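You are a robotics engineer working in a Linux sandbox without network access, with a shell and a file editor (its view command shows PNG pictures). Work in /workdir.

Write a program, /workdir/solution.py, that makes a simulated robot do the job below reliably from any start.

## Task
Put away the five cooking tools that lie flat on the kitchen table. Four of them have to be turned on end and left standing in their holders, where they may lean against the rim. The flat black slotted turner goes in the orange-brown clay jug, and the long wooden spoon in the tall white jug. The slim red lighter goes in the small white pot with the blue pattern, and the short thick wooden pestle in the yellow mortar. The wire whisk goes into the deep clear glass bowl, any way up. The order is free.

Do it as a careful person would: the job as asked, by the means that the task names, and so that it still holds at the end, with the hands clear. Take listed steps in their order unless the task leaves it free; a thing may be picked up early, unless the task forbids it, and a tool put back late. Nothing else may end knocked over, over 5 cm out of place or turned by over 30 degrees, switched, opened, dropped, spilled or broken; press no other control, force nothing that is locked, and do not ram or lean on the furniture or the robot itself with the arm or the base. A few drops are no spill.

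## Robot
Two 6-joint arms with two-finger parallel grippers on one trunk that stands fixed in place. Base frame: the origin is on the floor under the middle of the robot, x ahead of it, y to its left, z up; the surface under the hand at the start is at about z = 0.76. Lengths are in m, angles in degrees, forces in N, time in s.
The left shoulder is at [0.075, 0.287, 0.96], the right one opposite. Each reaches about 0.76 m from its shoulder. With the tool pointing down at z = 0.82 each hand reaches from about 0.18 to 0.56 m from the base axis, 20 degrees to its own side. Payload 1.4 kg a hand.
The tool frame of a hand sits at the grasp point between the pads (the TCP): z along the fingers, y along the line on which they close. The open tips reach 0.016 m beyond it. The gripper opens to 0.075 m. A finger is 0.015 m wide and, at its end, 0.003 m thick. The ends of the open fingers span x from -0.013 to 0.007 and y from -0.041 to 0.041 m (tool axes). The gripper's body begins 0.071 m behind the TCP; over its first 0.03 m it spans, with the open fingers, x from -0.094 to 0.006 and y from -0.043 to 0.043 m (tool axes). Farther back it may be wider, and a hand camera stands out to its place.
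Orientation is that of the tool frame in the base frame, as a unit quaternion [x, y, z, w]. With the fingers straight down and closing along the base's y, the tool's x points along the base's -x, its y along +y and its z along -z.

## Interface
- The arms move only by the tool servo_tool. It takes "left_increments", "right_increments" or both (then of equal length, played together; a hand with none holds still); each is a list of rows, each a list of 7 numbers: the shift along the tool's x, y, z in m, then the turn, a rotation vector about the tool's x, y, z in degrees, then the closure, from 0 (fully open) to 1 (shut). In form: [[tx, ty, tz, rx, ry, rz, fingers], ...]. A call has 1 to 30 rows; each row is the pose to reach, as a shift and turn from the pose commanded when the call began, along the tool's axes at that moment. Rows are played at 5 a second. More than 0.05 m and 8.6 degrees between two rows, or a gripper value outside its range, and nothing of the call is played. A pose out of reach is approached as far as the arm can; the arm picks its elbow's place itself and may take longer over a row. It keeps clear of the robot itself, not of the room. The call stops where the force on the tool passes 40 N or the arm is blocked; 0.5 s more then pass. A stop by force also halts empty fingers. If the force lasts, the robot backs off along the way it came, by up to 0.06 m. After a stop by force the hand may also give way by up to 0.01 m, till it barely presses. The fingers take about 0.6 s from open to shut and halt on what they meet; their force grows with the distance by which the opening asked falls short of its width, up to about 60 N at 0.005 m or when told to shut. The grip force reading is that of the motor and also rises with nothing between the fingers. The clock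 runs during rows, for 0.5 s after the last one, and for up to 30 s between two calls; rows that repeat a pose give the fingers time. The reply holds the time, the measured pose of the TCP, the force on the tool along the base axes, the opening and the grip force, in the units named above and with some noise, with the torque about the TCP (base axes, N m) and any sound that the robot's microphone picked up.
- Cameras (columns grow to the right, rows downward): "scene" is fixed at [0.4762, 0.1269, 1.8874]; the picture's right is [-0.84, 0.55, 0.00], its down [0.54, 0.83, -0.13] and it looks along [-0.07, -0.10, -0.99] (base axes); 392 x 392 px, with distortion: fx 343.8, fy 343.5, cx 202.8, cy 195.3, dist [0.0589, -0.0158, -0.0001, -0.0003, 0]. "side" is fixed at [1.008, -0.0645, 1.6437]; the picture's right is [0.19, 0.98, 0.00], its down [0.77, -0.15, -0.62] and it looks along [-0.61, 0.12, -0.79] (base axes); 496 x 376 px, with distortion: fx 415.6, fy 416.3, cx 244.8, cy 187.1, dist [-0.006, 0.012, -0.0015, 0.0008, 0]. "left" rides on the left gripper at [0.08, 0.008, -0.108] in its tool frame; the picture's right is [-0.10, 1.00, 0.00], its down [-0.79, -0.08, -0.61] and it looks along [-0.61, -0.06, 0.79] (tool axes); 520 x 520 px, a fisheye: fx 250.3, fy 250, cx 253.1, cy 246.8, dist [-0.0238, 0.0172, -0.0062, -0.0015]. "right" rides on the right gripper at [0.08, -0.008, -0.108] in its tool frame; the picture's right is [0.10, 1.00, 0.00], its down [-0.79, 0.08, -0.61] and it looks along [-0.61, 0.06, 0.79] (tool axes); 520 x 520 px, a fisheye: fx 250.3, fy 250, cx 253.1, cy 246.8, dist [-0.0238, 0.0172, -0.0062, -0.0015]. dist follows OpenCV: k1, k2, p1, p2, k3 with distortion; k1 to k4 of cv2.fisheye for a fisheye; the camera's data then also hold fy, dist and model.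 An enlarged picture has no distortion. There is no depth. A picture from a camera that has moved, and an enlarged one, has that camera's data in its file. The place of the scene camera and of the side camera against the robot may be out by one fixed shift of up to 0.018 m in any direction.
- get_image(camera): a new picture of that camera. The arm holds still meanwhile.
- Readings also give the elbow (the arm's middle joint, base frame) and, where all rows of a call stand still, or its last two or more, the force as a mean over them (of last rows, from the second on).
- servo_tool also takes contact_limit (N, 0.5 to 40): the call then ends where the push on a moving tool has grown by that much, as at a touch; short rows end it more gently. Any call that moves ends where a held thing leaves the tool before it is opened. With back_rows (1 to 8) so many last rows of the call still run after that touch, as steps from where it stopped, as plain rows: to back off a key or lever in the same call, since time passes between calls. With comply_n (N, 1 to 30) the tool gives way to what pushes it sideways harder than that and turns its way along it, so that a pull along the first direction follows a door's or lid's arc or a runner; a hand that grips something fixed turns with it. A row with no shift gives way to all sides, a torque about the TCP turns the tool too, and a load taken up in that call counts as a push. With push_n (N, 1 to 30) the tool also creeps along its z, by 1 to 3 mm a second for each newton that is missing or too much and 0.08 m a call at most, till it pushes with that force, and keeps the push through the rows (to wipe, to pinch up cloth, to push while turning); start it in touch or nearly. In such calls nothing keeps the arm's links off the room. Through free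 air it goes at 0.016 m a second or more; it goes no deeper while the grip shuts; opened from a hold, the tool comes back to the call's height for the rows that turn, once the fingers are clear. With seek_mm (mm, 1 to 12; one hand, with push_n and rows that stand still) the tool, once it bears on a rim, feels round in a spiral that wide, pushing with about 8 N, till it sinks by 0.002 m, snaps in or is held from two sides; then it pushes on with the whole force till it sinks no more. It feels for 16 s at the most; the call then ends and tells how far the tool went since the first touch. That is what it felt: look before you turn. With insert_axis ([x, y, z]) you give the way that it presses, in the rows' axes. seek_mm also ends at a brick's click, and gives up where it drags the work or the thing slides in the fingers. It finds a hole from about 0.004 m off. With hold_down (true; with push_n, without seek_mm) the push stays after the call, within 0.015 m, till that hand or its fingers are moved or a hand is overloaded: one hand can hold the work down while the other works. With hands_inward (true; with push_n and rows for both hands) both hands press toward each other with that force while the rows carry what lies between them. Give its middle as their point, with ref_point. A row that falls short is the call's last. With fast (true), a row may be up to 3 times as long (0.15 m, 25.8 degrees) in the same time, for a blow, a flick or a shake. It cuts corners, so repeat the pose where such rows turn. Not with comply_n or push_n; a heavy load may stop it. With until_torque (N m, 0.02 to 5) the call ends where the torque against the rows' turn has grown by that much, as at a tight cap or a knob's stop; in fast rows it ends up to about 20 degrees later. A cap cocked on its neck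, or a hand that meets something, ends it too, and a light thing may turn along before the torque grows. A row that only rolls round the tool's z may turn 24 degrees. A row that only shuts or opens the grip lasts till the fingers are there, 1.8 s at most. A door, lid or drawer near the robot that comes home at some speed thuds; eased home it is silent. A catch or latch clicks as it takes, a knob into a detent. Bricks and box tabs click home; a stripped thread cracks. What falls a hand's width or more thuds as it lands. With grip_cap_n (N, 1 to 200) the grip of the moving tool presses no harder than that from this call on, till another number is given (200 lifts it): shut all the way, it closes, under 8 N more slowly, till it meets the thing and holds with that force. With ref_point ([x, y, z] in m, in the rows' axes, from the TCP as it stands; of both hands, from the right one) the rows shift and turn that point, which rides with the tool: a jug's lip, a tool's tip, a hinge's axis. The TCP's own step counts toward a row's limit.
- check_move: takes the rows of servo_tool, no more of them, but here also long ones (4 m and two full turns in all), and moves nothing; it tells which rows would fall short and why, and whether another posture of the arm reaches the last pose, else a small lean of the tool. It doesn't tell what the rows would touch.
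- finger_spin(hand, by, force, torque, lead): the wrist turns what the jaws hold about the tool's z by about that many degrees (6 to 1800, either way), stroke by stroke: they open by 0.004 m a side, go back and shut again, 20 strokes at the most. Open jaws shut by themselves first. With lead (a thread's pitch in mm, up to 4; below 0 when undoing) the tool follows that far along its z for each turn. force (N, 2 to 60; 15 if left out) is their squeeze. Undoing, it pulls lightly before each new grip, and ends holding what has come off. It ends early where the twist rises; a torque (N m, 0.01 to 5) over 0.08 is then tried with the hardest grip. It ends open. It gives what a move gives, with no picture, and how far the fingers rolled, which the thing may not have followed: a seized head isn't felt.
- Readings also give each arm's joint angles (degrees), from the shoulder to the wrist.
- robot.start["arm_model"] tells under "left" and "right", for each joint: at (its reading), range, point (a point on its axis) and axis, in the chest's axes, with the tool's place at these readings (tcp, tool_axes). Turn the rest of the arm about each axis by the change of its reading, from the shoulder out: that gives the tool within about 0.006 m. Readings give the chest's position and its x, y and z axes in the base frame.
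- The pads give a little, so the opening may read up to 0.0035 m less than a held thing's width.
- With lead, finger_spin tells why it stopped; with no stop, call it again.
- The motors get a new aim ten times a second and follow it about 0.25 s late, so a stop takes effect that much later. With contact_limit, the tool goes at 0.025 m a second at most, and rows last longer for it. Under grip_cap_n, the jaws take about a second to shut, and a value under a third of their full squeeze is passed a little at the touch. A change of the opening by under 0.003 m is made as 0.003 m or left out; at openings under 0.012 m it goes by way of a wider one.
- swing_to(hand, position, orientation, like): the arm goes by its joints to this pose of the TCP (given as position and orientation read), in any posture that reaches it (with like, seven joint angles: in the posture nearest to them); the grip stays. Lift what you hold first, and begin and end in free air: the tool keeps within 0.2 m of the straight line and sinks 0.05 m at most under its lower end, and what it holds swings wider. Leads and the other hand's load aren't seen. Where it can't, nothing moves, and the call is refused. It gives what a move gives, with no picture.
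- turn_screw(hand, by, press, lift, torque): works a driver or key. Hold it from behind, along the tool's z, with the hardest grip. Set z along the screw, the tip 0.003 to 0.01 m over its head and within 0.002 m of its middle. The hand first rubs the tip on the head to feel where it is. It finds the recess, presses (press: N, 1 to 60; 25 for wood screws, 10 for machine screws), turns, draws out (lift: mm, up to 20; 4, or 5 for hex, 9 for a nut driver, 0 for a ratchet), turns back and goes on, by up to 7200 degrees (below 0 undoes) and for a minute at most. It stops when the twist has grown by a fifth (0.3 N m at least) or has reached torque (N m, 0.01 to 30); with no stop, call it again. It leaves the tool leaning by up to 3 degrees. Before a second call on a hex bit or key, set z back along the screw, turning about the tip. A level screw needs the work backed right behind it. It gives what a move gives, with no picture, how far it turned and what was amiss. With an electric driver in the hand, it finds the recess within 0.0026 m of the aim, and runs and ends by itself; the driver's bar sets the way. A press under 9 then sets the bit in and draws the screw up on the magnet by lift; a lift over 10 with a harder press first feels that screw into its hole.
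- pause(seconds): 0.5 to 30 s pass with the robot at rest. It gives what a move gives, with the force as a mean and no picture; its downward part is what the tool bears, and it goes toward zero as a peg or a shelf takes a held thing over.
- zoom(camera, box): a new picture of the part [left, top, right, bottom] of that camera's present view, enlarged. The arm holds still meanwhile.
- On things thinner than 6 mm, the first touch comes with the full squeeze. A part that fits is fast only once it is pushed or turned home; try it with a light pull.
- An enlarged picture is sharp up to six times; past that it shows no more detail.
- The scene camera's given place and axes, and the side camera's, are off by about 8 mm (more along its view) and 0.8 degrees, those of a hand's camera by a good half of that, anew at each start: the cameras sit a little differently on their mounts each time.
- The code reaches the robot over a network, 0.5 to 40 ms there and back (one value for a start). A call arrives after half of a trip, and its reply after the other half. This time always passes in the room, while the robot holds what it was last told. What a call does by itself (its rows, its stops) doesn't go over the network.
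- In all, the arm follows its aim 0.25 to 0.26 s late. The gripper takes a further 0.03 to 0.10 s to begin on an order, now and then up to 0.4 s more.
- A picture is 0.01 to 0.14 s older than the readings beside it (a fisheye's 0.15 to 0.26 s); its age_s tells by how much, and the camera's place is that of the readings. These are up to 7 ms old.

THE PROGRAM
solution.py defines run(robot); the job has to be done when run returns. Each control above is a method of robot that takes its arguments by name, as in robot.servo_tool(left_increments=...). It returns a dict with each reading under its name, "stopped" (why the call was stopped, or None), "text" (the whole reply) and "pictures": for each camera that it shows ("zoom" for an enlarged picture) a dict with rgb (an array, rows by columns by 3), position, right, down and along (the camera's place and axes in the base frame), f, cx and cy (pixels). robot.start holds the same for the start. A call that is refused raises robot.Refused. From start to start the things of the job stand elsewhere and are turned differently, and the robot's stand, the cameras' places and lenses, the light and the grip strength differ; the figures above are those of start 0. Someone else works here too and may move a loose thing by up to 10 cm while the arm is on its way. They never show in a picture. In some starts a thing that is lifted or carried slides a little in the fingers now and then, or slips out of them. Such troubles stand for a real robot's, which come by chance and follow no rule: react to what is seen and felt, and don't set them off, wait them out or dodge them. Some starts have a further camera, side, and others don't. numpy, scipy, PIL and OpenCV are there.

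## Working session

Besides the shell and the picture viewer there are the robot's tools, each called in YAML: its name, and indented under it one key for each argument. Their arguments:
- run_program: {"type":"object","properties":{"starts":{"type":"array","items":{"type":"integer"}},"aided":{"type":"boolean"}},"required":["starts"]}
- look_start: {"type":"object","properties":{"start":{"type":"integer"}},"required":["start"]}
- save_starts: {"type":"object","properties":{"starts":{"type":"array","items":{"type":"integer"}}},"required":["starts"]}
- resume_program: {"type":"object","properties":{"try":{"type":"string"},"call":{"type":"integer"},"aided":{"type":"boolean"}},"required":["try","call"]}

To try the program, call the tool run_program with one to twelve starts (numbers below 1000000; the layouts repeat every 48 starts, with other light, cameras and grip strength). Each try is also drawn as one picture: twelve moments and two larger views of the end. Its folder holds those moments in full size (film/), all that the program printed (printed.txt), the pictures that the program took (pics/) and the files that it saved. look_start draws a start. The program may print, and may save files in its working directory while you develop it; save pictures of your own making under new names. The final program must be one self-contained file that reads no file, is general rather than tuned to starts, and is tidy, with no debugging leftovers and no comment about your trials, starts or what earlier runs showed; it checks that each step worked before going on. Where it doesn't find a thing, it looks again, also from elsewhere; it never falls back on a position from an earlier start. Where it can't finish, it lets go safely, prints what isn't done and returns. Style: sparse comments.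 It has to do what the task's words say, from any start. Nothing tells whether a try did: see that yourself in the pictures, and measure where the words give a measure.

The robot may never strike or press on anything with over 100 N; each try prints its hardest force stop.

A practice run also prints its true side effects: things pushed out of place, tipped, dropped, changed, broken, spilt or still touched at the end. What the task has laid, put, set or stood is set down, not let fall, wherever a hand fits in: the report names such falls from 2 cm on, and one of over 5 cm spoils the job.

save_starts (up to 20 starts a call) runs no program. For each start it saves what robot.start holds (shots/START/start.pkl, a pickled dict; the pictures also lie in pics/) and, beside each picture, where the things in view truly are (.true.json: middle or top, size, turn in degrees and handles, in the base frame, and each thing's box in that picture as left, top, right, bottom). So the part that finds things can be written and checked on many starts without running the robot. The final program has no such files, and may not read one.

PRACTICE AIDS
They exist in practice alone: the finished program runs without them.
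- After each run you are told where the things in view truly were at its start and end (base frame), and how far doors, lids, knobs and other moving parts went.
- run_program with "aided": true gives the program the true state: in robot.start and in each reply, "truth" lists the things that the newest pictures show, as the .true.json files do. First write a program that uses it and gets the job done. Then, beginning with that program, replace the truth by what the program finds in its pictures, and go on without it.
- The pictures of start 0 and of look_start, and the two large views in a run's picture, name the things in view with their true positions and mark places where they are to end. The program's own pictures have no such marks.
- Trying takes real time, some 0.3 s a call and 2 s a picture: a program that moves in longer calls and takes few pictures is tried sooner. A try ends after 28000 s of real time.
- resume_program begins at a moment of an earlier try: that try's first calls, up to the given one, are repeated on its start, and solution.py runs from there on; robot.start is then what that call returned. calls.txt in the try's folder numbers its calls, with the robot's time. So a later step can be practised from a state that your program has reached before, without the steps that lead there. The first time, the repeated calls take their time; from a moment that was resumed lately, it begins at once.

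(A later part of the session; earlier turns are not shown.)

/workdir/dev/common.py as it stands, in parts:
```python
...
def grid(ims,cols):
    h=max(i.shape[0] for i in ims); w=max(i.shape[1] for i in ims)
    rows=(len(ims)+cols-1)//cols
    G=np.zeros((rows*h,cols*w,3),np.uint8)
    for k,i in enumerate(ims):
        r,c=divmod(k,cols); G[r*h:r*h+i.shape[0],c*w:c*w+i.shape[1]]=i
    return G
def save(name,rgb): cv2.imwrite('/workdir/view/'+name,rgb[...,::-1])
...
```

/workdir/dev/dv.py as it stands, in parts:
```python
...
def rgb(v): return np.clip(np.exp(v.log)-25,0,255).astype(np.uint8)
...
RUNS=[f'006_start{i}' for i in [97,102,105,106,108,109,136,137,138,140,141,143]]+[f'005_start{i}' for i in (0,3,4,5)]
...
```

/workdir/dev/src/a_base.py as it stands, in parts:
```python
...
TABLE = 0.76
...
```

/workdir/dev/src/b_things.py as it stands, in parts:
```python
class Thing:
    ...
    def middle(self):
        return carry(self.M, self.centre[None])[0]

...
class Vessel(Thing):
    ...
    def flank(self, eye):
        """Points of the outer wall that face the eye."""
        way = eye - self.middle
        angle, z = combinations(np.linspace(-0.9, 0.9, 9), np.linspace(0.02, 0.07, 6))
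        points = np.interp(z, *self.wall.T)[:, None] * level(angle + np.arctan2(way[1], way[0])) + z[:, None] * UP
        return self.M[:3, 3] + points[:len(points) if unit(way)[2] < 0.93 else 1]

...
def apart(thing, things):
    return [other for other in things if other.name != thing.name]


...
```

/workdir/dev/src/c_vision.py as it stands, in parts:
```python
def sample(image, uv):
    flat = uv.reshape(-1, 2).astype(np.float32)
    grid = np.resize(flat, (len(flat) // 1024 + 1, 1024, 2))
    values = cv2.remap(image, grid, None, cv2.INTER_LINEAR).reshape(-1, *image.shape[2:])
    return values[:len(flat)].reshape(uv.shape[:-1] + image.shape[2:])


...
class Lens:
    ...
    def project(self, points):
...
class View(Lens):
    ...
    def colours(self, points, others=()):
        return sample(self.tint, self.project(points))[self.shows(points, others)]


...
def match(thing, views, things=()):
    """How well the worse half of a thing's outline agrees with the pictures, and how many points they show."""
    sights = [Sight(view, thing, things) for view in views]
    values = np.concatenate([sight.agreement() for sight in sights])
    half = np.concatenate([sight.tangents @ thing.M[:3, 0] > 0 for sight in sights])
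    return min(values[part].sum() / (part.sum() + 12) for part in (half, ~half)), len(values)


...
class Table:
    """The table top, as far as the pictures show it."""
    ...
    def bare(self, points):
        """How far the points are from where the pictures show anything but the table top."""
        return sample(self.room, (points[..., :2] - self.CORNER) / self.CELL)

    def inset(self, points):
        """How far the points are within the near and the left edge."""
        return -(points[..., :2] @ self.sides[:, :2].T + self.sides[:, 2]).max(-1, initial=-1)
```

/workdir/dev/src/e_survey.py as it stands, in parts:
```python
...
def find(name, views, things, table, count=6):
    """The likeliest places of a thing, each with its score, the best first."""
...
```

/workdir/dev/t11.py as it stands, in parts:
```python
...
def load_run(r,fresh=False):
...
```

```bash
cd /workdir/dev; cat > t28.py <<'E'
from t11 import *
import gc
ims=[]
for r in RUNS[:12][int(sys.argv[1])::2]:
    rig=F=H=V=v=None; gc.collect()
    rig,F,H,things,U,store=load_run(r); V=F+H
    tb=Table(V); tb0=Table([v for v in F if v.cam=='scene'])
    x, y = np.arange(0.1, 1, 0.004), np.arange(-0.7, 0.7, 0.004)
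    pts = np.stack(np.broadcast_arrays(x[None], y[:, None], TABLE), -1)
    im=np.zeros(pts.shape,np.uint8)
    for v in F[:6]:
        uv=v.project(pts); ok=sample(v.valid,uv)>.99; im[ok]=sample(rgb(v),uv)[ok]
    im[tb.bare(pts)>0]//=2; im[tb.bare(pts)>0]+=np.uint8([0,0,90]); im[np.abs(tb0.inset(pts))<0.002]=(255,0,0); im[np.abs(tb.inset(pts))<0.002]=(0,255,0); ims.append(im)
    th=[t for t in things if t.name!='pot']; pot=[t for t in things if t.name=='pot'][0]
    C=[pot]+[t for t in things if t.name=='white jug']+[c for s,c in find('pot',V,th,tb,4) if np.linalg.norm(c.middle-pot.middle)>0.03 and match(c,V,th)[0]>0.12]
    for c in C:
        o=apart(c,th)
        wall=np.concatenate([v.colours(c.flank(v.eye),o) for v in V]); ins=np.concatenate([v.colours(c.middle[None]+[[0,0,-.01],[0,0,-.02]],o) for v in V])
        print(r[9:],c.name[:3],c.middle[:2],'m %.2f'%match(c,V,o)[0],'blue',[float((wall[:,1]<t).mean().round(2)) for t in (-.5,-.6,-.7)],'med',np.median(wall,0),'dark',(wall[:,2]<-0.7).mean().round(2),'in',np.median(ins,0),len(wall),flush=True)
save(f'tb{sys.argv[1]}.png',grid(ims,6))
E
export OMP_NUM_THREADS=1; (python3 t28.py 0 > /tmp/o0 2>&1 & python3 t28.py 1 > /tmp/o1 2>&1; wait); cat /tmp/o0 /tmp/o1 | sort -k2,2 -k4,4 ; python3 -c "
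import cv2,numpy as np
cv2.imwrite('/workdir/view/c.png',np.vstack([cv2.imread(f'/workdir/view/tb{k}.png') for k in (0,1)]))"
```

```text
102 pot [ 0.42 -0.1 ] m 0.50 blue [0.13, 0.09, 0.05] med [-0.07 -0.3  -0.09] dark 0.07 in [-0.19 -0.39 -0.05] 612
137 pot [ 0.45 -0.09] m 0.47 blue [0.11, 0.07, 0.03] med [-0.06 -0.27 -0.04] dark 0.04 in [-0.19 -0.37  0.03] 607
140 pot [ 0.48 -0.04] m 0.50 blue [0.11, 0.07, 0.04] med [-0.07 -0.27 -0.09] dark 0.07 in [-0.2  -0.39 -0.14] 690
105 pot [ 0.49 -0.05] m 0.52 blue [0.14, 0.09, 0.06] med [-0.07 -0.3  -0.04] dark 0.06 in [-0.2  -0.4   0.04] 696
141 pot [ 0.49 -0.25] m 0.51 blue [0.21, 0.14, 0.08] med [-0.1  -0.36  0.03] dark 0.05 in [-0.21 -0.45  0.01] 593
109 pot [ 0.5  -0.25] m 0.50 blue [0.15, 0.1, 0.06] med [-0.09 -0.35  0.1 ] dark 0.03 in [-0.19 -0.41  0.02] 621
138 pot [ 0.5  -0.15] m 0.49 blue [0.18, 0.11, 0.07] med [-0.1  -0.36  0.04] dark 0.05 in [-0.2  -0.41  0.18] 686
106 pot [ 0.51 -0.11] m 0.50 blue [0.14, 0.11, 0.08] med [-0.09 -0.33 -0.03] dark 0.08 in [-0.21 -0.42  0.03] 704
136 pot [ 0.53 -0.19] m 0.52 blue [0.18, 0.12, 0.08] med [-0.11 -0.37  0.1 ] dark 0.03 in [-0.2  -0.43  0.2 ] 687
143 pot [ 0.53 -0.14] m 0.47 blue [0.2, 0.13, 0.08] med [-0.11 -0.36  0.08] dark 0.04 in [-0.19 -0.37  0.06] 652
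97 pot [ 0.54 -0.12] m 0.50 blue [0.18, 0.12, 0.08] med [-0.1  -0.36 -0.  ] dark 0.04 in [-0.21 -0.45  0.01] 872
102 pot [ 0.59 -0.45] m 0.32 blue [0.02, 0.0, 0.0] med [-0.14 -0.25  0.01] dark 0.0 in [-0.2  -0.37  0.  ] 266
108 pot [ 0.59 -0.11] m 0.45 blue [0.16, 0.11, 0.07] med [-0.08 -0.3   0.01] dark 0.05 in [-0.19 -0.38  0.01] 721
137 pot [ 0.59 -0.4 ] m 0.25 blue [0.0, 0.0, 0.0] med [-0.16 -0.24  0.13] dark 0.0 in [-0.16 -0.3   0.09] 440
140 pot [ 0.59 -0.35] m 0.29 blue [0.0, 0.0, 0.0] med [-0.14 -0.26  0.13] dark 0.0 in [-0.17 -0.31  0.03] 379
109 pot [ 0.63 -0.58] m 0.32 blue [0.71, 0.52, 0.21] med [-0.18 -0.61 -0.44] dark 0.06 in [-0.22 -0.47  0.04] 325
138 pot [ 0.63 -0.53] m 0.32 blue [0.72, 0.6, 0.36] med [-0.18 -0.65 -0.48] dark 0.11 in [-0.23 -0.5  -0.19] 375
141 pot [ 0.63 -0.58] m 0.30 blue [0.72, 0.6, 0.48] med [-0.17 -0.68 -0.53] dark 0.14 in [-0.25 -0.56 -0.13] 379
106 pot [ 0.64 -0.4 ] m 0.27 blue [0.0, 0.0, 0.0] med [-0.13 -0.21  0.05] dark 0.0 in [-0.18 -0.36  0.  ] 439
109 pot [ 0.64 -0.45] m 0.25 blue [0.0, 0.0, 0.0] med [-0.16 -0.28  0.15] dark 0.0 in [-0.15 -0.35  0.07] 378
138 pot [ 0.64 -0.4 ] m 0.24 blue [0.0, 0.0, 0.0] med [-0.16 -0.29  0.13] dark 0.0 in [-0.15 -0.32  0.03] 510
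141 pot [ 0.64 -0.45] m 0.25 blue [0.01, 0.0, 0.0] med [-0.16 -0.28  0.09] dark 0.0 in [-0.16 -0.38  0.06] 453
143 pot [ 0.64 -0.4 ] m 0.28 blue [0.0, 0.0, 0.0] med [-0.16 -0.25  0.12] dark 0.0 in [-0.17 -0.34  0.04] 409
108 pot [ 0.68 -0.53] m 0.28 blue [0.63, 0.46, 0.27] med [-0.14 -0.59 -0.56] dark 0.23 in [-0.23 -0.52 -0.23] 373
136 pot [ 0.68 -0.57] m 0.27 blue [0.82, 0.7, 0.5] med [-0.18 -0.7  -0.51] dark 0.1 in [-0.27 -0.63 -0.19] 325
97 pot [ 0.68 -0.53] m 0.34 blue [0.82, 0.69, 0.43] med [-0.17 -0.68 -0.53] dark 0.14 in [-0.25 -0.59 -0.1 ] 353
105 pot [ 0.69 -0.4 ] m 0.25 blue [0.0, 0.0, 0.0] med [-0.15 -0.24  0.11] dark 0.0 in [-0.17 -0.36  0.02] 559
108 pot [ 0.69 -0.4 ] m 0.31 blue [0.0, 0.0, 0.0] med [-0.14 -0.2   0.15] dark 0.0 in [-0.16 -0.33  0.01] 326
136 pot [ 0.69 -0.45] m 0.26 blue [0.01, 0.0, 0.0] med [-0.15 -0.22  0.16] dark 0.0 in [-0.17 -0.37  0.09] 214
97 pot [ 0.69 -0.4 ] m 0.27 blue [0.0, 0.0, 0.0] med [-0.16 -0.31  0.06] dark 0.0 in [-0.16 -0.39  0.06] 525
109 pot [ 0.79 -0.48] m 0.12 blue [0.0, 0.0, 0.0] med [-0.09 -0.28  0.26] dark 0.01 in [-0.17 -0.35  0.27] 308
138 pot [ 0.79 -0.44] m 0.13 blue [0.0, 0.0, 0.0] med [-0.1  -0.3   0.24] dark 0.0 in [-0.2  -0.37  0.51] 374
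102 whi [ 0.6  -0.11] m 0.51 blue [0.0, 0.0, 0.0] med [-0.07 -0.24  0.13] dark 0.0 in [-0.2  -0.39 -0.01] 710
137 whi [ 0.61 -0.08] m 0.50 blue [0.0, 0.0, 0.0] med [-0.05 -0.18  0.13] dark 0.0 in [-0.17 -0.33  0.1 ] 697
141 whi [ 0.64 -0.15] m 0.48 blue [0.02, 0.0, 0.0] med [-0.08 -0.27  0.2 ] dark 0.0 in [-0.2  -0.39  0.34] 668
109 whi [ 0.66 -0.16] m 0.48 blue [0.0, 0.0, 0.0] med [-0.06 -0.25  0.19] dark 0.0 in [-0.19 -0.4   0.27] 693
140 whi [ 0.66 -0.03] m 0.49 blue [0.0, 0.0, 0.0] med [-0.08 -0.25  0.06] dark 0.0 in [-0.21 -0.42  0.26] 649
143 whi [ 0.66 -0.08] m 0.48 blue [0.0, 0.0, 0.0] med [-0.09 -0.28  0.2 ] dark 0.0 in [-0.2  -0.36  0.29] 644
105 whi [ 0.7  -0.06] m 0.52 blue [0.0, 0.0, 0.0] med [-0.06 -0.22  0.11] dark 0.0 in [-0.2  -0.39  0.25] 666
106 whi [ 0.7  -0.08] m 0.51 blue [0.0, 0.0, 0.0] med [-0.08 -0.26  0.14] dark 0.0 in [-0.2  -0.41  0.14] 685
97 whi [ 0.7  -0.07] m 0.51 blue [0.0, 0.0, 0.0] med [-0.08 -0.31  0.15] dark 0.0 in [-0.21 -0.44  0.1 ] 677
108 whi [ 0.75 -0.11] m 0.43 blue [0.0, 0.0, 0.0] med [-0.1  -0.27  0.21] dark 0.0 in [-0.19 -0.37  0.28] 667
136 whi [ 0.78 -0.18] m 0.45 blue [0.01, 0.0, 0.0] med [-0.09 -0.29  0.18] dark 0.0 in [-0.19 -0.43  0.36] 598
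```

View /workdir/view/c.png

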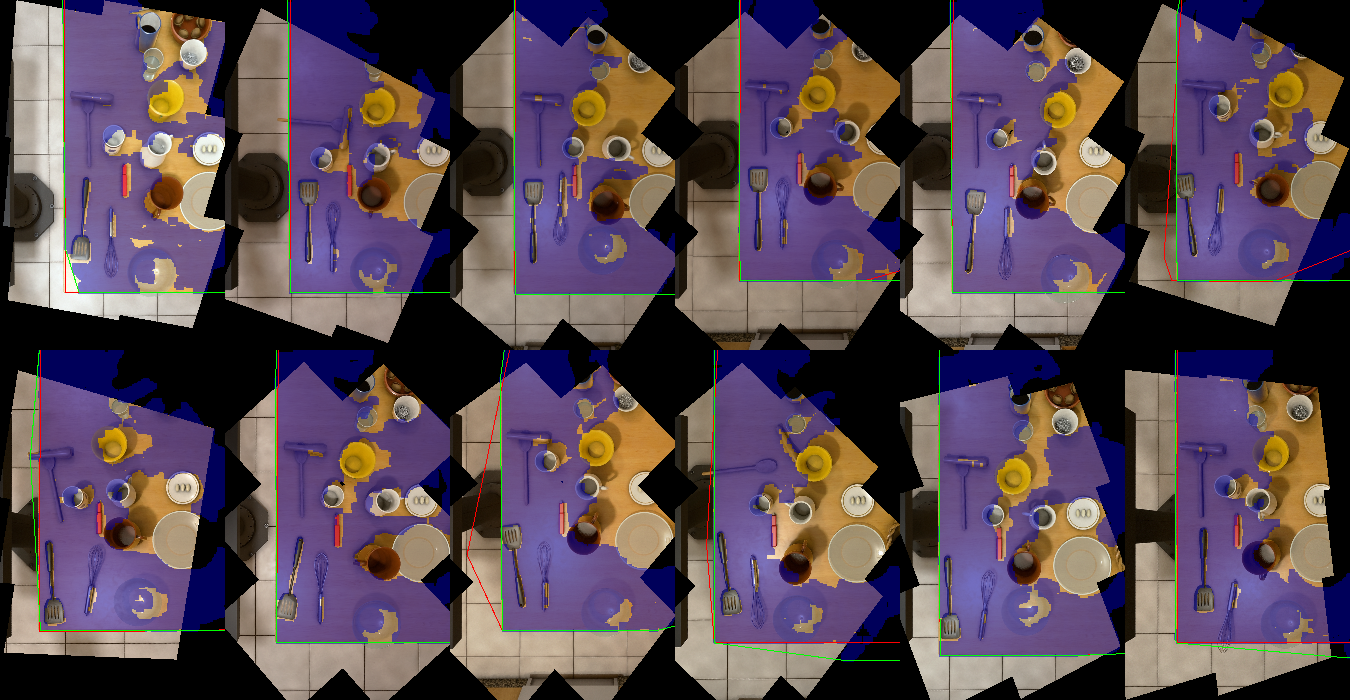

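```bash
cd /workdir/dev; ls; wc -l src/*; cat build.py; cat src/a_base.py src/b_things.py
```

```text
X.pkl
build.py
cal.pkl
cat.py
common.py
devtail.py
dv.py
e1.py
e2.py
e3.py
explib.py
forces.py
kin.py
models.py
rp.py
src
src_v0
t1.py
t10.py
t11.py
t12.py
t13.py
t14.py
t15.py
t16.py
t17.py
t18.py
t19.py
t2.py
t20.py
t21.py
t22.py
t23.py
t24.py
t25.py
t26.py
t27.py
t28.py
t3.py
t4.py
t5.py
t6.py
t7.py
t8.py
t9.py
vis.py
x1.py
  232 src/a_base.py
  172 src/b_things.py
  319 src/c_vision.py
  165 src/d_rig.py
   63 src/e_survey.py
  213 src/f_plan.py
  253 src/g_job.py
 1417 total
import glob,sys,re
s=''.join(open(f).read() for f in sorted(glob.glob('/workdir/dev/src/*.py')))
if 'final' in sys.argv:
    s=''.join(l for l in s.splitlines(True) if not re.match(r'\s*(note|snapshot)\(',l))
else:
    s+=open('/workdir/dev/devtail.py').read()
    for f in sys.argv[1:]: s+=open(f).read()
compile(s,'solution.py','exec')
open('/workdir/solution.py','w').write(s); print(len(s.splitlines()),'lines')
"""Puts five cooking tools away in their holders.

The outlines of known shapes are matched in the pictures of all cameras. The same matches calibrate the
cameras and the arms. Poses are 4 x 4 matrices in the base frame; joints are in degrees.
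"""
import copy
from collections import namedtuple

import cv2
import numpy as np
from scipy.spatial import ConvexHull
from scipy.spatial.transform import Rotation as Rot

TABLE = 0.76
UP = np.array([0.0, 0.0, 1.0])


def metres(rows):
    return np.array(rows, float) / 1000


# Stations along each tool in mm: place, half width, half thickness, height of the middle as it lies.
TOOLS = {
    "pestle": metres([(0, 0, 0, 19), (1, 13, 13, 19), (3, 14.5, 14.5, 19), (20, 20, 20, 19), (40, 17.5, 17.5, 19),
                      (70, 13.2, 13.2, 19), (110, 12.2, 12.2, 19), (150, 11.2, 11.2, 19), (164, 14, 14, 19),
                      (168, 9, 9, 19), (170, 0, 0, 19)]),
    "lighter": metres([(0, 0, 0, 6), (0.2, 9, 5, 6), (2, 11.4, 6.3, 6), (82, 11.4, 6.3, 6), (86, 9.4, 5.3, 6),
                       (123, 9.4, 5.3, 6), (124, 3.5, 3.5, 6), (131, 3.2, 3.2, 6), (132, 0, 0, 6)]),
    "whisk": metres([(0, 0, 0, 10), (1, 2, 2, 10), (10, 2, 2, 10), (12, 10, 10, 10), (120, 10.3, 10.3, 17.5),
                     (127, 6, 6, 18.5), (150, 8, 8, 21), (182, 14.6, 14.6, 23.5), (212, 23, 23, 25.5),
                     (242, 26.7, 26.7, 27.5), (265, 22, 22, 28), (280, 13.5, 13.5, 29), (289, 0, 0, 29)]),
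    "spoon": metres([(0, 0, 0, 8.5), (2, 4.7, 4.7, 8.5), (6, 6.4, 6.4, 8.5), (212, 4.9, 4.9, 8), (220, 12, 5, 8),
                     (230, 19, 5, 8), (245, 23.5, 5, 8.5), (258, 24.4, 5, 9), (275, 22, 4, 9.5), (290, 13.5, 3, 10),
                     (299, 0, 0, 10.5)]),
    "turner": metres([(0, 0, 0, 8), (4, 9.5, 6, 8), (12, 12, 7.5, 8), (45, 12.4, 7.5, 9), (80, 10.4, 7, 9.5),
                      (121, 8, 6, 12), (123, 4.3, 4, 12), (170, 4.4, 4, 15.5), (227, 4.5, 4, 7), (228, 20, 2, 4),
                      (233, 25, 2, 3.5), (257, 36.8, 2, 2), (316, 38.5, 2, 9), (324, 33.7, 2, 10), (327, 25, 2, 10.5),
                      (327.2, 0, 0, 10.5)]),
}
# Outer wall of each vessel in mm: height, radius. A cup is any small vessel that isn't part of the job.
VESSELS = {
    "mortar": metres([(0, 43.5), (25, 47), (50, 54), (70, 61), (86.5, 65)]),
    "pot": metres([(0, 34), (10, 37), (95.5, 39)]),
    "bowl": metres([(0, 40), (18, 62), (34, 75), (50, 82), (70.5, 92)]),
    "white jug": metres([(0, 40), (25, 45.5), (48, 49.5), (90, 42), (125, 36), (152, 40.5)]),
    "clay jug": metres([(0, 43), (20, 52), (55, 55.5), (100, 49), (135, 52), (166, 56)]),
    "cup": metres([(0, 31), (95, 38)]),
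}
# Middle line of the jugs' handles in mm: radius, height.
HANDLES = {
    "white jug": metres([(37, 128), (60, 127), (72, 102), (66, 70), (49, 56)]),
    "clay jug": metres([(54, 138), (68, 136), (78, 108), (75, 76), (58, 62)]),
}
HANDLE_RADIUS = 0.005
# Colour against the table's, as logarithms of red over green and green over blue; then how far each may stray.
WHITE, WOOD = (-0.19, -0.37, 0.09, 0.2), (0, -0.03, 0.07, 0.2)
TINTS = {"pestle": WOOD, "spoon": WOOD, "turner": WHITE, "whisk": (-0.11, -0.25, 0.15, 0.3),
         "lighter": (0.7, -0.45, 0.45, 0.25), "mortar": (-0.02, 1.1, 0.12, 0.5), "pot": WHITE, "white jug": WHITE,
         "clay jug": (0.33, 0.15, 0.2, 0.5), "bowl": (-0.09, -0.17, 0.12, 0.22), "cup": (-0.2, -0.4, 0.3, 0.5)}
# Wood hardly differs from the table, so its edge is told from a shadow's by the colours across it: the share
# of that cue, and the weights of log red, green and blue at TAPS outside the edge.
TAPS = metres([-6, -3, 0, 3, 6])
WOODEN = {
    "pestle": (0.3, [(0.7, -4.4, 3.1), (9.5, -2.1, -4.7), (2.9, -4.2, 1.9), (-8.2, 2.4, 0.7), (-4.9, 8.3, -1)]),
    "spoon": (0.55, [(8.3, -6.1, -0.1), (10.5, -15.2, 6.2), (-2.6, -3.6, 0.8), (-10.7, 14.5, -4.4), (-5.5, 10.4, -2.5)]),
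}
# Two edges of an open finger as its own camera sees them, in the tool frame.
FINGER_EDGES = [metres([(3.7, 40.7, 15.9), (3.7, 41.3, 13.2), (3.7, 43.8, -1.3), (3.7, 45.9, -11.6), (3.7, 63.9, -55)]),
                metres([(-10.3, 38.7, 15.2), (-13.4, 38.7, 12.1), (-24.5, 38.7, -1.3), (-36, 38.7, -21.9)])]
# Balls that fill the hand, in the tool frame: x, y, z, radius. A finger's y counts from its pad.
FINGER_BALLS = metres([(1, 2, 12, 4), (-7, 2, 11, 4), (0, 3, 1, 6), (-16, 3, 0, 5), (-1, 5, -14, 8), (-27, 4, -14, 6),
                       (-2, 11, -31, 10), (-22, 10, -32, 10), (-43, 8, -32, 8), (-4, 14, -50, 13), (-30, 14, -50, 13),
                       (-57, 13, -49, 12), (-83, 14, -58, 12)])
PALM_BALLS = metres([(x, y, -71, 17) for x in (-78, -44, -6) for y in (-30, 0, 30)]
                    + [(-44, 0, -98, 30), (-44, 0, -126, 30), (-78, 0, -88, 17), (86, 0, -113, 20)]
                    + [(x, 0, -113, 8) for x in (0, 18, 36, 54)])
# Corners of what a finger and half the palm hide from their camera.
FINGER_HULL = metres([(4, -1, 17), (4, 4, 17), (-11, -1, 16), (-40, -1, -20), (-83, -1, -55), (-83, 20, -55), (4, 27, -55)])
PALM_HULL = metres([(4, 60, -69), (-94, 45, -55), (4, 45, -85), (-14, 35, -140)])
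# Balls that fill an arm: the shares of the vectors that Chain.forward gives in the centre, and the radius.
UPPER_BALLS = np.array([(1 - t, t, 0, 0, 0, 0, 0, 0.05) for t in np.linspace(0, 1, 5)]
                       + [(0, 1 - t, t, 0, 0, 0, 0, 0.04) for t in np.linspace(0.17, 0.83, 5)])
WRIST_BALLS = np.array([(0, 0, 1, 0, 0, 0, 0, 0.045)] + [(0, 0, 0, 1, *ball) for ball in metres(
    [(0, 0, 0, 34), (-35, 0, 25, 30), (0, 0, 35, 31), (0, 0, 60, 31)]
    + [(19 * np.cos(t), 19 * np.sin(t), 81, 13) for t in np.radians(np.arange(0, 360, 60))])])
LINK_BALLS = np.r_[UPPER_BALLS, WRIST_BALLS]
OPEN = 0.075
PARK = np.array([-75, 0, 85, 65, 90, 0])
SURVEY = np.array([(-10, -20, 108, 55, 50, -35), (-4, -8, 102, 69, 83, -2), (19, 8, 89, 66, 90, -72),
                   (50, 21, 67, 70, 123, 53), (26, 14, 78, 39, 95, 4), (21, 16, 79, 63, 87, 84)])


def unit(v):
    v = np.asarray(v, float)
    return v / (np.linalg.norm(v, axis=-1, keepdims=True) + 1e-12)


def dot(a, b):
    return (a * b).sum(-1)


def level(angle):
    angle = np.asarray(angle, float)
    return np.stack([np.cos(angle), np.sin(angle), 0 * angle], -1)


def pose(p=(0, 0, 0), R=np.eye(3)):
    p = np.asarray(p, float)
    M = np.zeros(np.broadcast_shapes(p.shape[:-1], R.shape[:-2]) + (4, 4))
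    M[..., :3, :3], M[..., :3, 3], M[..., 3, 3] = R, p, 1
    return M


def turn(vector):
    vector = np.asarray(vector, float)
    return Rot.from_rotvec(vector.reshape(-1, 3)).as_matrix().reshape(vector.shape + (3,))


def axes(x, z):
    """The rotation with this x axis whose z axis is nearest to z."""
    x, z = np.broadcast_arrays(unit(x), z)
    y = unit(np.cross(z, x))
    return np.stack([x, y, np.cross(x, y)], -1)


def step(twist, pivot=np.zeros(3)):
    """The motion of a twist: a rotation vector about the pivot, then a shift."""
    R = turn(twist[..., :3])
    return pose(twist[..., 3:] + pivot - R @ pivot, R)


def twist_of(M):
    return np.r_[Rot.from_matrix(M[:3, :3]).as_rotvec(), M[:3, 3]]


def inverse(M):
    R = np.swapaxes(M[..., :3, :3], -1, -2)
    return pose(-(R @ M[..., :3, 3:])[..., 0], R)


def carry(M, points):
    return points @ np.swapaxes(M[..., :3, :3], -1, -2) + M[..., None, :3, 3]


def spaced(rows, gap, columns=3):
    """Evenly spaced rows along a polyline."""
    arc = np.r_[0, np.cumsum(np.linalg.norm(np.diff(rows[:, :columns], axis=0), axis=1))]
    at = np.linspace(0, arc[-1], int(arc[-1] / gap) + 2)
    return np.stack([np.interp(at, arc, column) for column in rows.T], -1)


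def segments(lines):
    """Middles and directions of the pieces of polylines."""
    lines = np.asarray(lines)
    return (lines[:, 1:] + lines[:, :-1]).reshape(-1, 3) / 2, unit(np.diff(lines, axis=1)).reshape(-1, 3)


def joined(pairs):
    return tuple(np.concatenate(part) for part in zip(*pairs))


def combinations(*values):
    return [grid.ravel() for grid in np.meshgrid(*values, indexing="ij")]


def spread(degrees, millimetres):
    """The standard deviations of a twist."""
    return np.r_[np.radians(np.broadcast_to(degrees, 3)), np.broadcast_to(millimetres, 3) / 1000]


class Unknown:
    """A few numbers to be estimated, which are expected to be near zero."""

    def __init__(self, sigma):
        self.sigma = np.asarray(sigma, float) + 1e-7
        self.x = np.zeros(len(self.sigma))


class Chain:
    """Closed-form kinematics of one arm. Its joints: yaw, shoulder, elbow, pitch, bend, roll."""

    def __init__(self, model, chest):
        point = np.array(model["point"]) + chest
        self.side = -np.sign(model["axis"][0][2])
        self.limits = np.delete(np.array(model["range"]), 2, 0)
        self.base = np.r_[point[0, :2], point[1, 2]]
        self.offset = np.linalg.norm(point[1] - self.base)
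        self.upper = np.linalg.norm(point[3] - point[1])
        self.fore = np.linalg.norm(point[4] - point[3])
        self.crook = np.radians(model["at"][1] + model["at"][3]) - np.arccos((point[4, 2] - point[3, 2]) / self.fore)
        bend_axis = np.array(model["axis"][5])
        wrist = point[5] + bend_axis * dot(point[4] - point[5], bend_axis)
        self.link = np.linalg.norm(wrist - point[4])
        self.tool = np.array(model["tool_axes"]) @ (np.array(model["tcp"]) + chest - wrist) * [1, 0, 1]

    def forward(self, q):
        """The tool's pose; then shoulder, elbow, pitch joint and wrist, and the wrist's axes ahead, across and over."""
        q = np.radians(q)
        out = level(-self.side * q[..., 0])

        def way(angle):
            return np.sin(angle)[..., None] * out + np.cos(angle)[..., None] * UP

        shoulder = self.base + self.offset * out
        elbow = shoulder + self.upper * way(q[..., 1])
        knuckle = elbow + self.fore * way(q[..., 1] + q[..., 2] - self.crook)
        pitch = q[..., 1] + q[..., 2] + q[..., 3]
        wrist = knuckle + self.link * way(pitch)
        bend, roll = self.side * (q[..., 4:5] - np.pi / 2), -self.side * q[..., 5:6]
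        z = np.cos(bend) * way(pitch) + np.sin(bend) * np.cross(UP, out)
        under = way(pitch + np.pi / 2)
        R = axes(np.cos(roll) * under + np.sin(roll) * np.cross(z, under), z)
        vectors = [shoulder, elbow, knuckle, wrist, way(pitch), np.cross(UP, out), -under]
        return pose(wrist + R @ self.tool, R), np.stack(vectors, -2)

    def inverse(self, M):
        """The joints for a pose, and by how many degrees the arm is short of being stretched straight."""
        wrist = M[..., :3, 3] - M[..., :3, :3] @ self.tool - self.base
        out = unit(wrist * [1, 1, 0])
        x, z = M[..., :3, 0], M[..., :3, 2]
        pitch = np.arctan2(dot(z, out), z[..., 2]) % (2 * np.pi)
        bend = np.arcsin(np.clip(dot(z, np.cross(UP, out)), -1, 1))
        under = np.cos(pitch)[..., None] * out - np.sin(pitch)[..., None] * UP
        roll = np.arctan2(dot(x, np.cross(z, under)), dot(x, under))
        r = dot(wrist, out) - self.offset - self.link * np.sin(pitch)
        h = wrist[..., 2] - self.link * np.cos(pitch)
        fold = np.arccos(np.clip((r * r + h * h - self.upper ** 2 - self.fore ** 2) / (2 * self.upper * self.fore), -1, 1))
        shoulder = np.arctan2(r, h) - np.arctan2(self.fore * np.sin(fold), self.upper + self.fore * np.cos(fold))
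        elbow = fold + self.crook
        q = [-self.side * np.arctan2(out[..., 1], out[..., 0]), shoulder, elbow, pitch - shoulder - elbow,
             np.pi / 2 + self.side * bend, -self.side * roll]
        return np.degrees(np.stack(q, -1)), np.degrees(fold)


class Thing:
    """Something on the table. Its x axis runs along a tool, or from a vessel's axis to its handle."""
    lying = faint = False

    def __init__(self, name, M):
        self.name, self.M = name, M

    def moved(self, M):
        return type(self)(self.name, M)

    @property
    def middle(self):
        return carry(self.M, self.centre[None])[0]

    def outline(self, eye):
        """Points and tangents of the outline as seen from eye."""
        points, tangents = self.own_outline(carry(inverse(self.M), eye[None])[0])
        return carry(self.M, points), tangents @ self.M[:3, :3].T


class Tool(Thing):
    def __init__(self, name, M):
        super().__init__(name, M)
        self.shape = TOOLS[name]
        self.length = self.shape[-1, 0]
        self.centre = self.axis_at(self.length / 2)
        self.slack = spread((0, 1.5, 1.5), (6, 4, 2)) if name == "pestle" else spread((2, 0.2, 1.5), (6, 4, 0.5))

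    @property
    def lying(self):
        return self.skin()[:, 2].max() < TABLE + 0.045

    @property
    def faint(self):
        return self.name in WOODEN and self.lying

    def axis_at(self, s):
        s = np.asarray(s, float)
        return np.stack([s, 0 * s, np.interp(s, self.shape[:, 0], self.shape[:, 3])], -1)

    def width_at(self, s):
        return 2 * np.interp(s, self.shape[:, 0], self.shape[:, 1])

    def own_outline(self, eye):
        s, a, b, _ = spaced(self.shape, self.length / 60, 2).T
        middle = self.axis_at(s)
        half = np.stack([0 * s, a, b], -1) + 1e-6
        side = half * unit(half * np.cross([1, 0, 0], eye - middle))
        return segments([middle + side, (middle - side)[::-1]])

    def skin(self):
        return carry(self.M, self.axis_at(np.linspace(0.03, 0.97, 30) * self.length))

    def own_balls(self):
        s = np.linspace(0.006, self.length - 0.006, int(self.length / 0.012))
        a, b = (np.interp(s, self.shape[:, 0], self.shape[:, k]) for k in (1, 2))
        radius = np.minimum(np.maximum(b, np.minimum(a, 0.007)), np.minimum(s, self.length - s))
        middle, out = self.axis_at(s), (a - radius)[:, None] * [0, 1, 0]
        wide = a - radius > 0.003
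        return joined([(middle, radius), ((middle + out)[wide], radius[wide]), ((middle - out)[wide], radius[wide])])

    def balls(self):
        points, radii = self.own_balls()
        return carry(self.M, points), radii

    def hides(self, points, eye):
        return behind(points, eye, *self.balls())

    def distance(self, points):
        return ball_distance(points, *self.balls())

    def gap(self, points):
        """The distance as seen from above."""
        centres, radii = self.balls()
        return ball_distance(points * [1, 1, 0], centres * [1, 1, 0], radii)


class Vessel(Thing):
    slack = spread((0, 0, 3), (5, 5, 0))

    def __init__(self, name, M):
        super().__init__(name, M)
        self.wall = VESSELS[name]
        self.height, self.rim = self.wall[-1]
        self.centre = self.height * UP
        self.handle = np.insert(spaced(HANDLES[name], 0.008), 1, 0, 1) if name in HANDLES else np.zeros((0, 3))

    def covers(self, points, eye):
        z = np.linspace(0, self.height, 14)
        t = (z - points[:, 2:]) / (eye[2] - points[:, 2:] + 1e-9)
        xy = points[:, None, :2] + t[..., None] * (eye - points)[:, None, :2]
        return ((np.linalg.norm(xy, axis=-1) < np.interp(z, *self.wall.T) - 0.002) & (t > 0) & (t < 1)).any(1)

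    def hides(self, points, eye):
        if self.name == "bowl":
            return np.zeros(len(points), bool)
        own = inverse(self.M)
        return self.covers(carry(own, points), carry(own, eye[None])[0])

    def skin(self):
        return carry(self.M, self.centre + (self.rim - 0.008) * level(np.linspace(0, 2 * np.pi, 30)))

    def flank(self, eye):
        """Points of the outer wall that face the eye."""
        way = eye - self.middle
        angle, z = combinations(np.linspace(-0.9, 0.9, 9), np.linspace(0.02, 0.07, 6))
        points = np.interp(z, *self.wall.T)[:, None] * level(angle + np.arctan2(way[1], way[0])) + z[:, None] * UP
        return self.M[:3, 3] + points[:len(points) if unit(way)[2] < 0.93 else 1]

    def own_outline(self, eye):
        out = level(np.linspace(0, 2 * np.pi, 64, endpoint=False))
        parts = []
        z = np.linspace(0.008, self.height - 0.008, 18)
        r = np.interp(z, *self.wall.T)
        slope = np.gradient(r, z)
        c = (r + slope * (eye[2] - z)) / np.hypot(*eye[:2])
        z, r, slope, c = (v[np.abs(c) < 0.8] for v in (z, r, slope, c))
        for sign in (1, -1):
            side = level(np.arctan2(eye[1], eye[0]) + sign * np.arccos(c))
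            parts.append((r[:, None] * side + z[:, None] * UP, unit(UP + slope[:, None] * side)))
        if len(self.handle):
            side = HANDLE_RADIUS * unit(np.cross(np.gradient(self.handle, axis=0), eye - self.handle))
            parts.append(segments([self.handle + side, self.handle - side]))
        points, tangents = joined(parts)
        seen = ~self.covers(points, eye)
        return joined([(self.centre + self.rim * out, np.cross(UP, out)), (points[seen], tangents[seen])])

    def gap(self, points):
        return np.linalg.norm((points - self.middle)[..., :2], axis=-1) - self.wall[0, 1]

    def distance(self, points):
        own = (points - self.M[:3, 3]) @ self.M[:3, :3]
        r, z = np.hypot(own[..., 0], own[..., 1]), own[..., 2]
        wall = np.abs(r - np.interp(z, *self.wall.T) + 0.0025)
        distance = np.hypot(wall, np.maximum(z - self.height, 0)) - 0.0025
        if len(self.handle):
            distance = np.minimum(distance, ball_distance(own, self.handle, np.full(len(self.handle), 0.007)))
        return distance


def apart(thing, things):
    return [other for other in things if other.name != thing.name]


def footing(things):
    return [thing for thing in things if thing.lying or thing.name in VESSELS]


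def overlap(thing, others):
    """The share of a thing that lies where others are."""
    return np.mean(np.any([other.gap(thing.skin()) < 0.008 for other in others], 0))


def ball_distance(points, centres, radii):
    """From points to a cluster of balls; only a lower bound where that is far."""
    middle = centres.mean(0)
    distance = np.linalg.norm(points - middle, axis=-1) - (np.linalg.norm(centres - middle, axis=1) + radii).max()
    near = distance < 0.04
    close = points[near] - middle
    squares = dot(close, close)[:, None] - 2 * close @ (centres - middle).T + dot(centres - middle, centres - middle)
    distance[near] = (np.sqrt(np.maximum(squares, 0)) - radii).min(1)
    return distance


def behind(points, eye, centres, radii):
    """Which points lie behind one of the balls."""
    way, centres = points - eye, centres - eye
    along = unit(way) @ centres.T
    between = (along > 0.03) & (along < np.linalg.norm(way, axis=1)[:, None])
    return (between & (dot(centres, centres) - along ** 2 < radii ** 2)).any(1)
```

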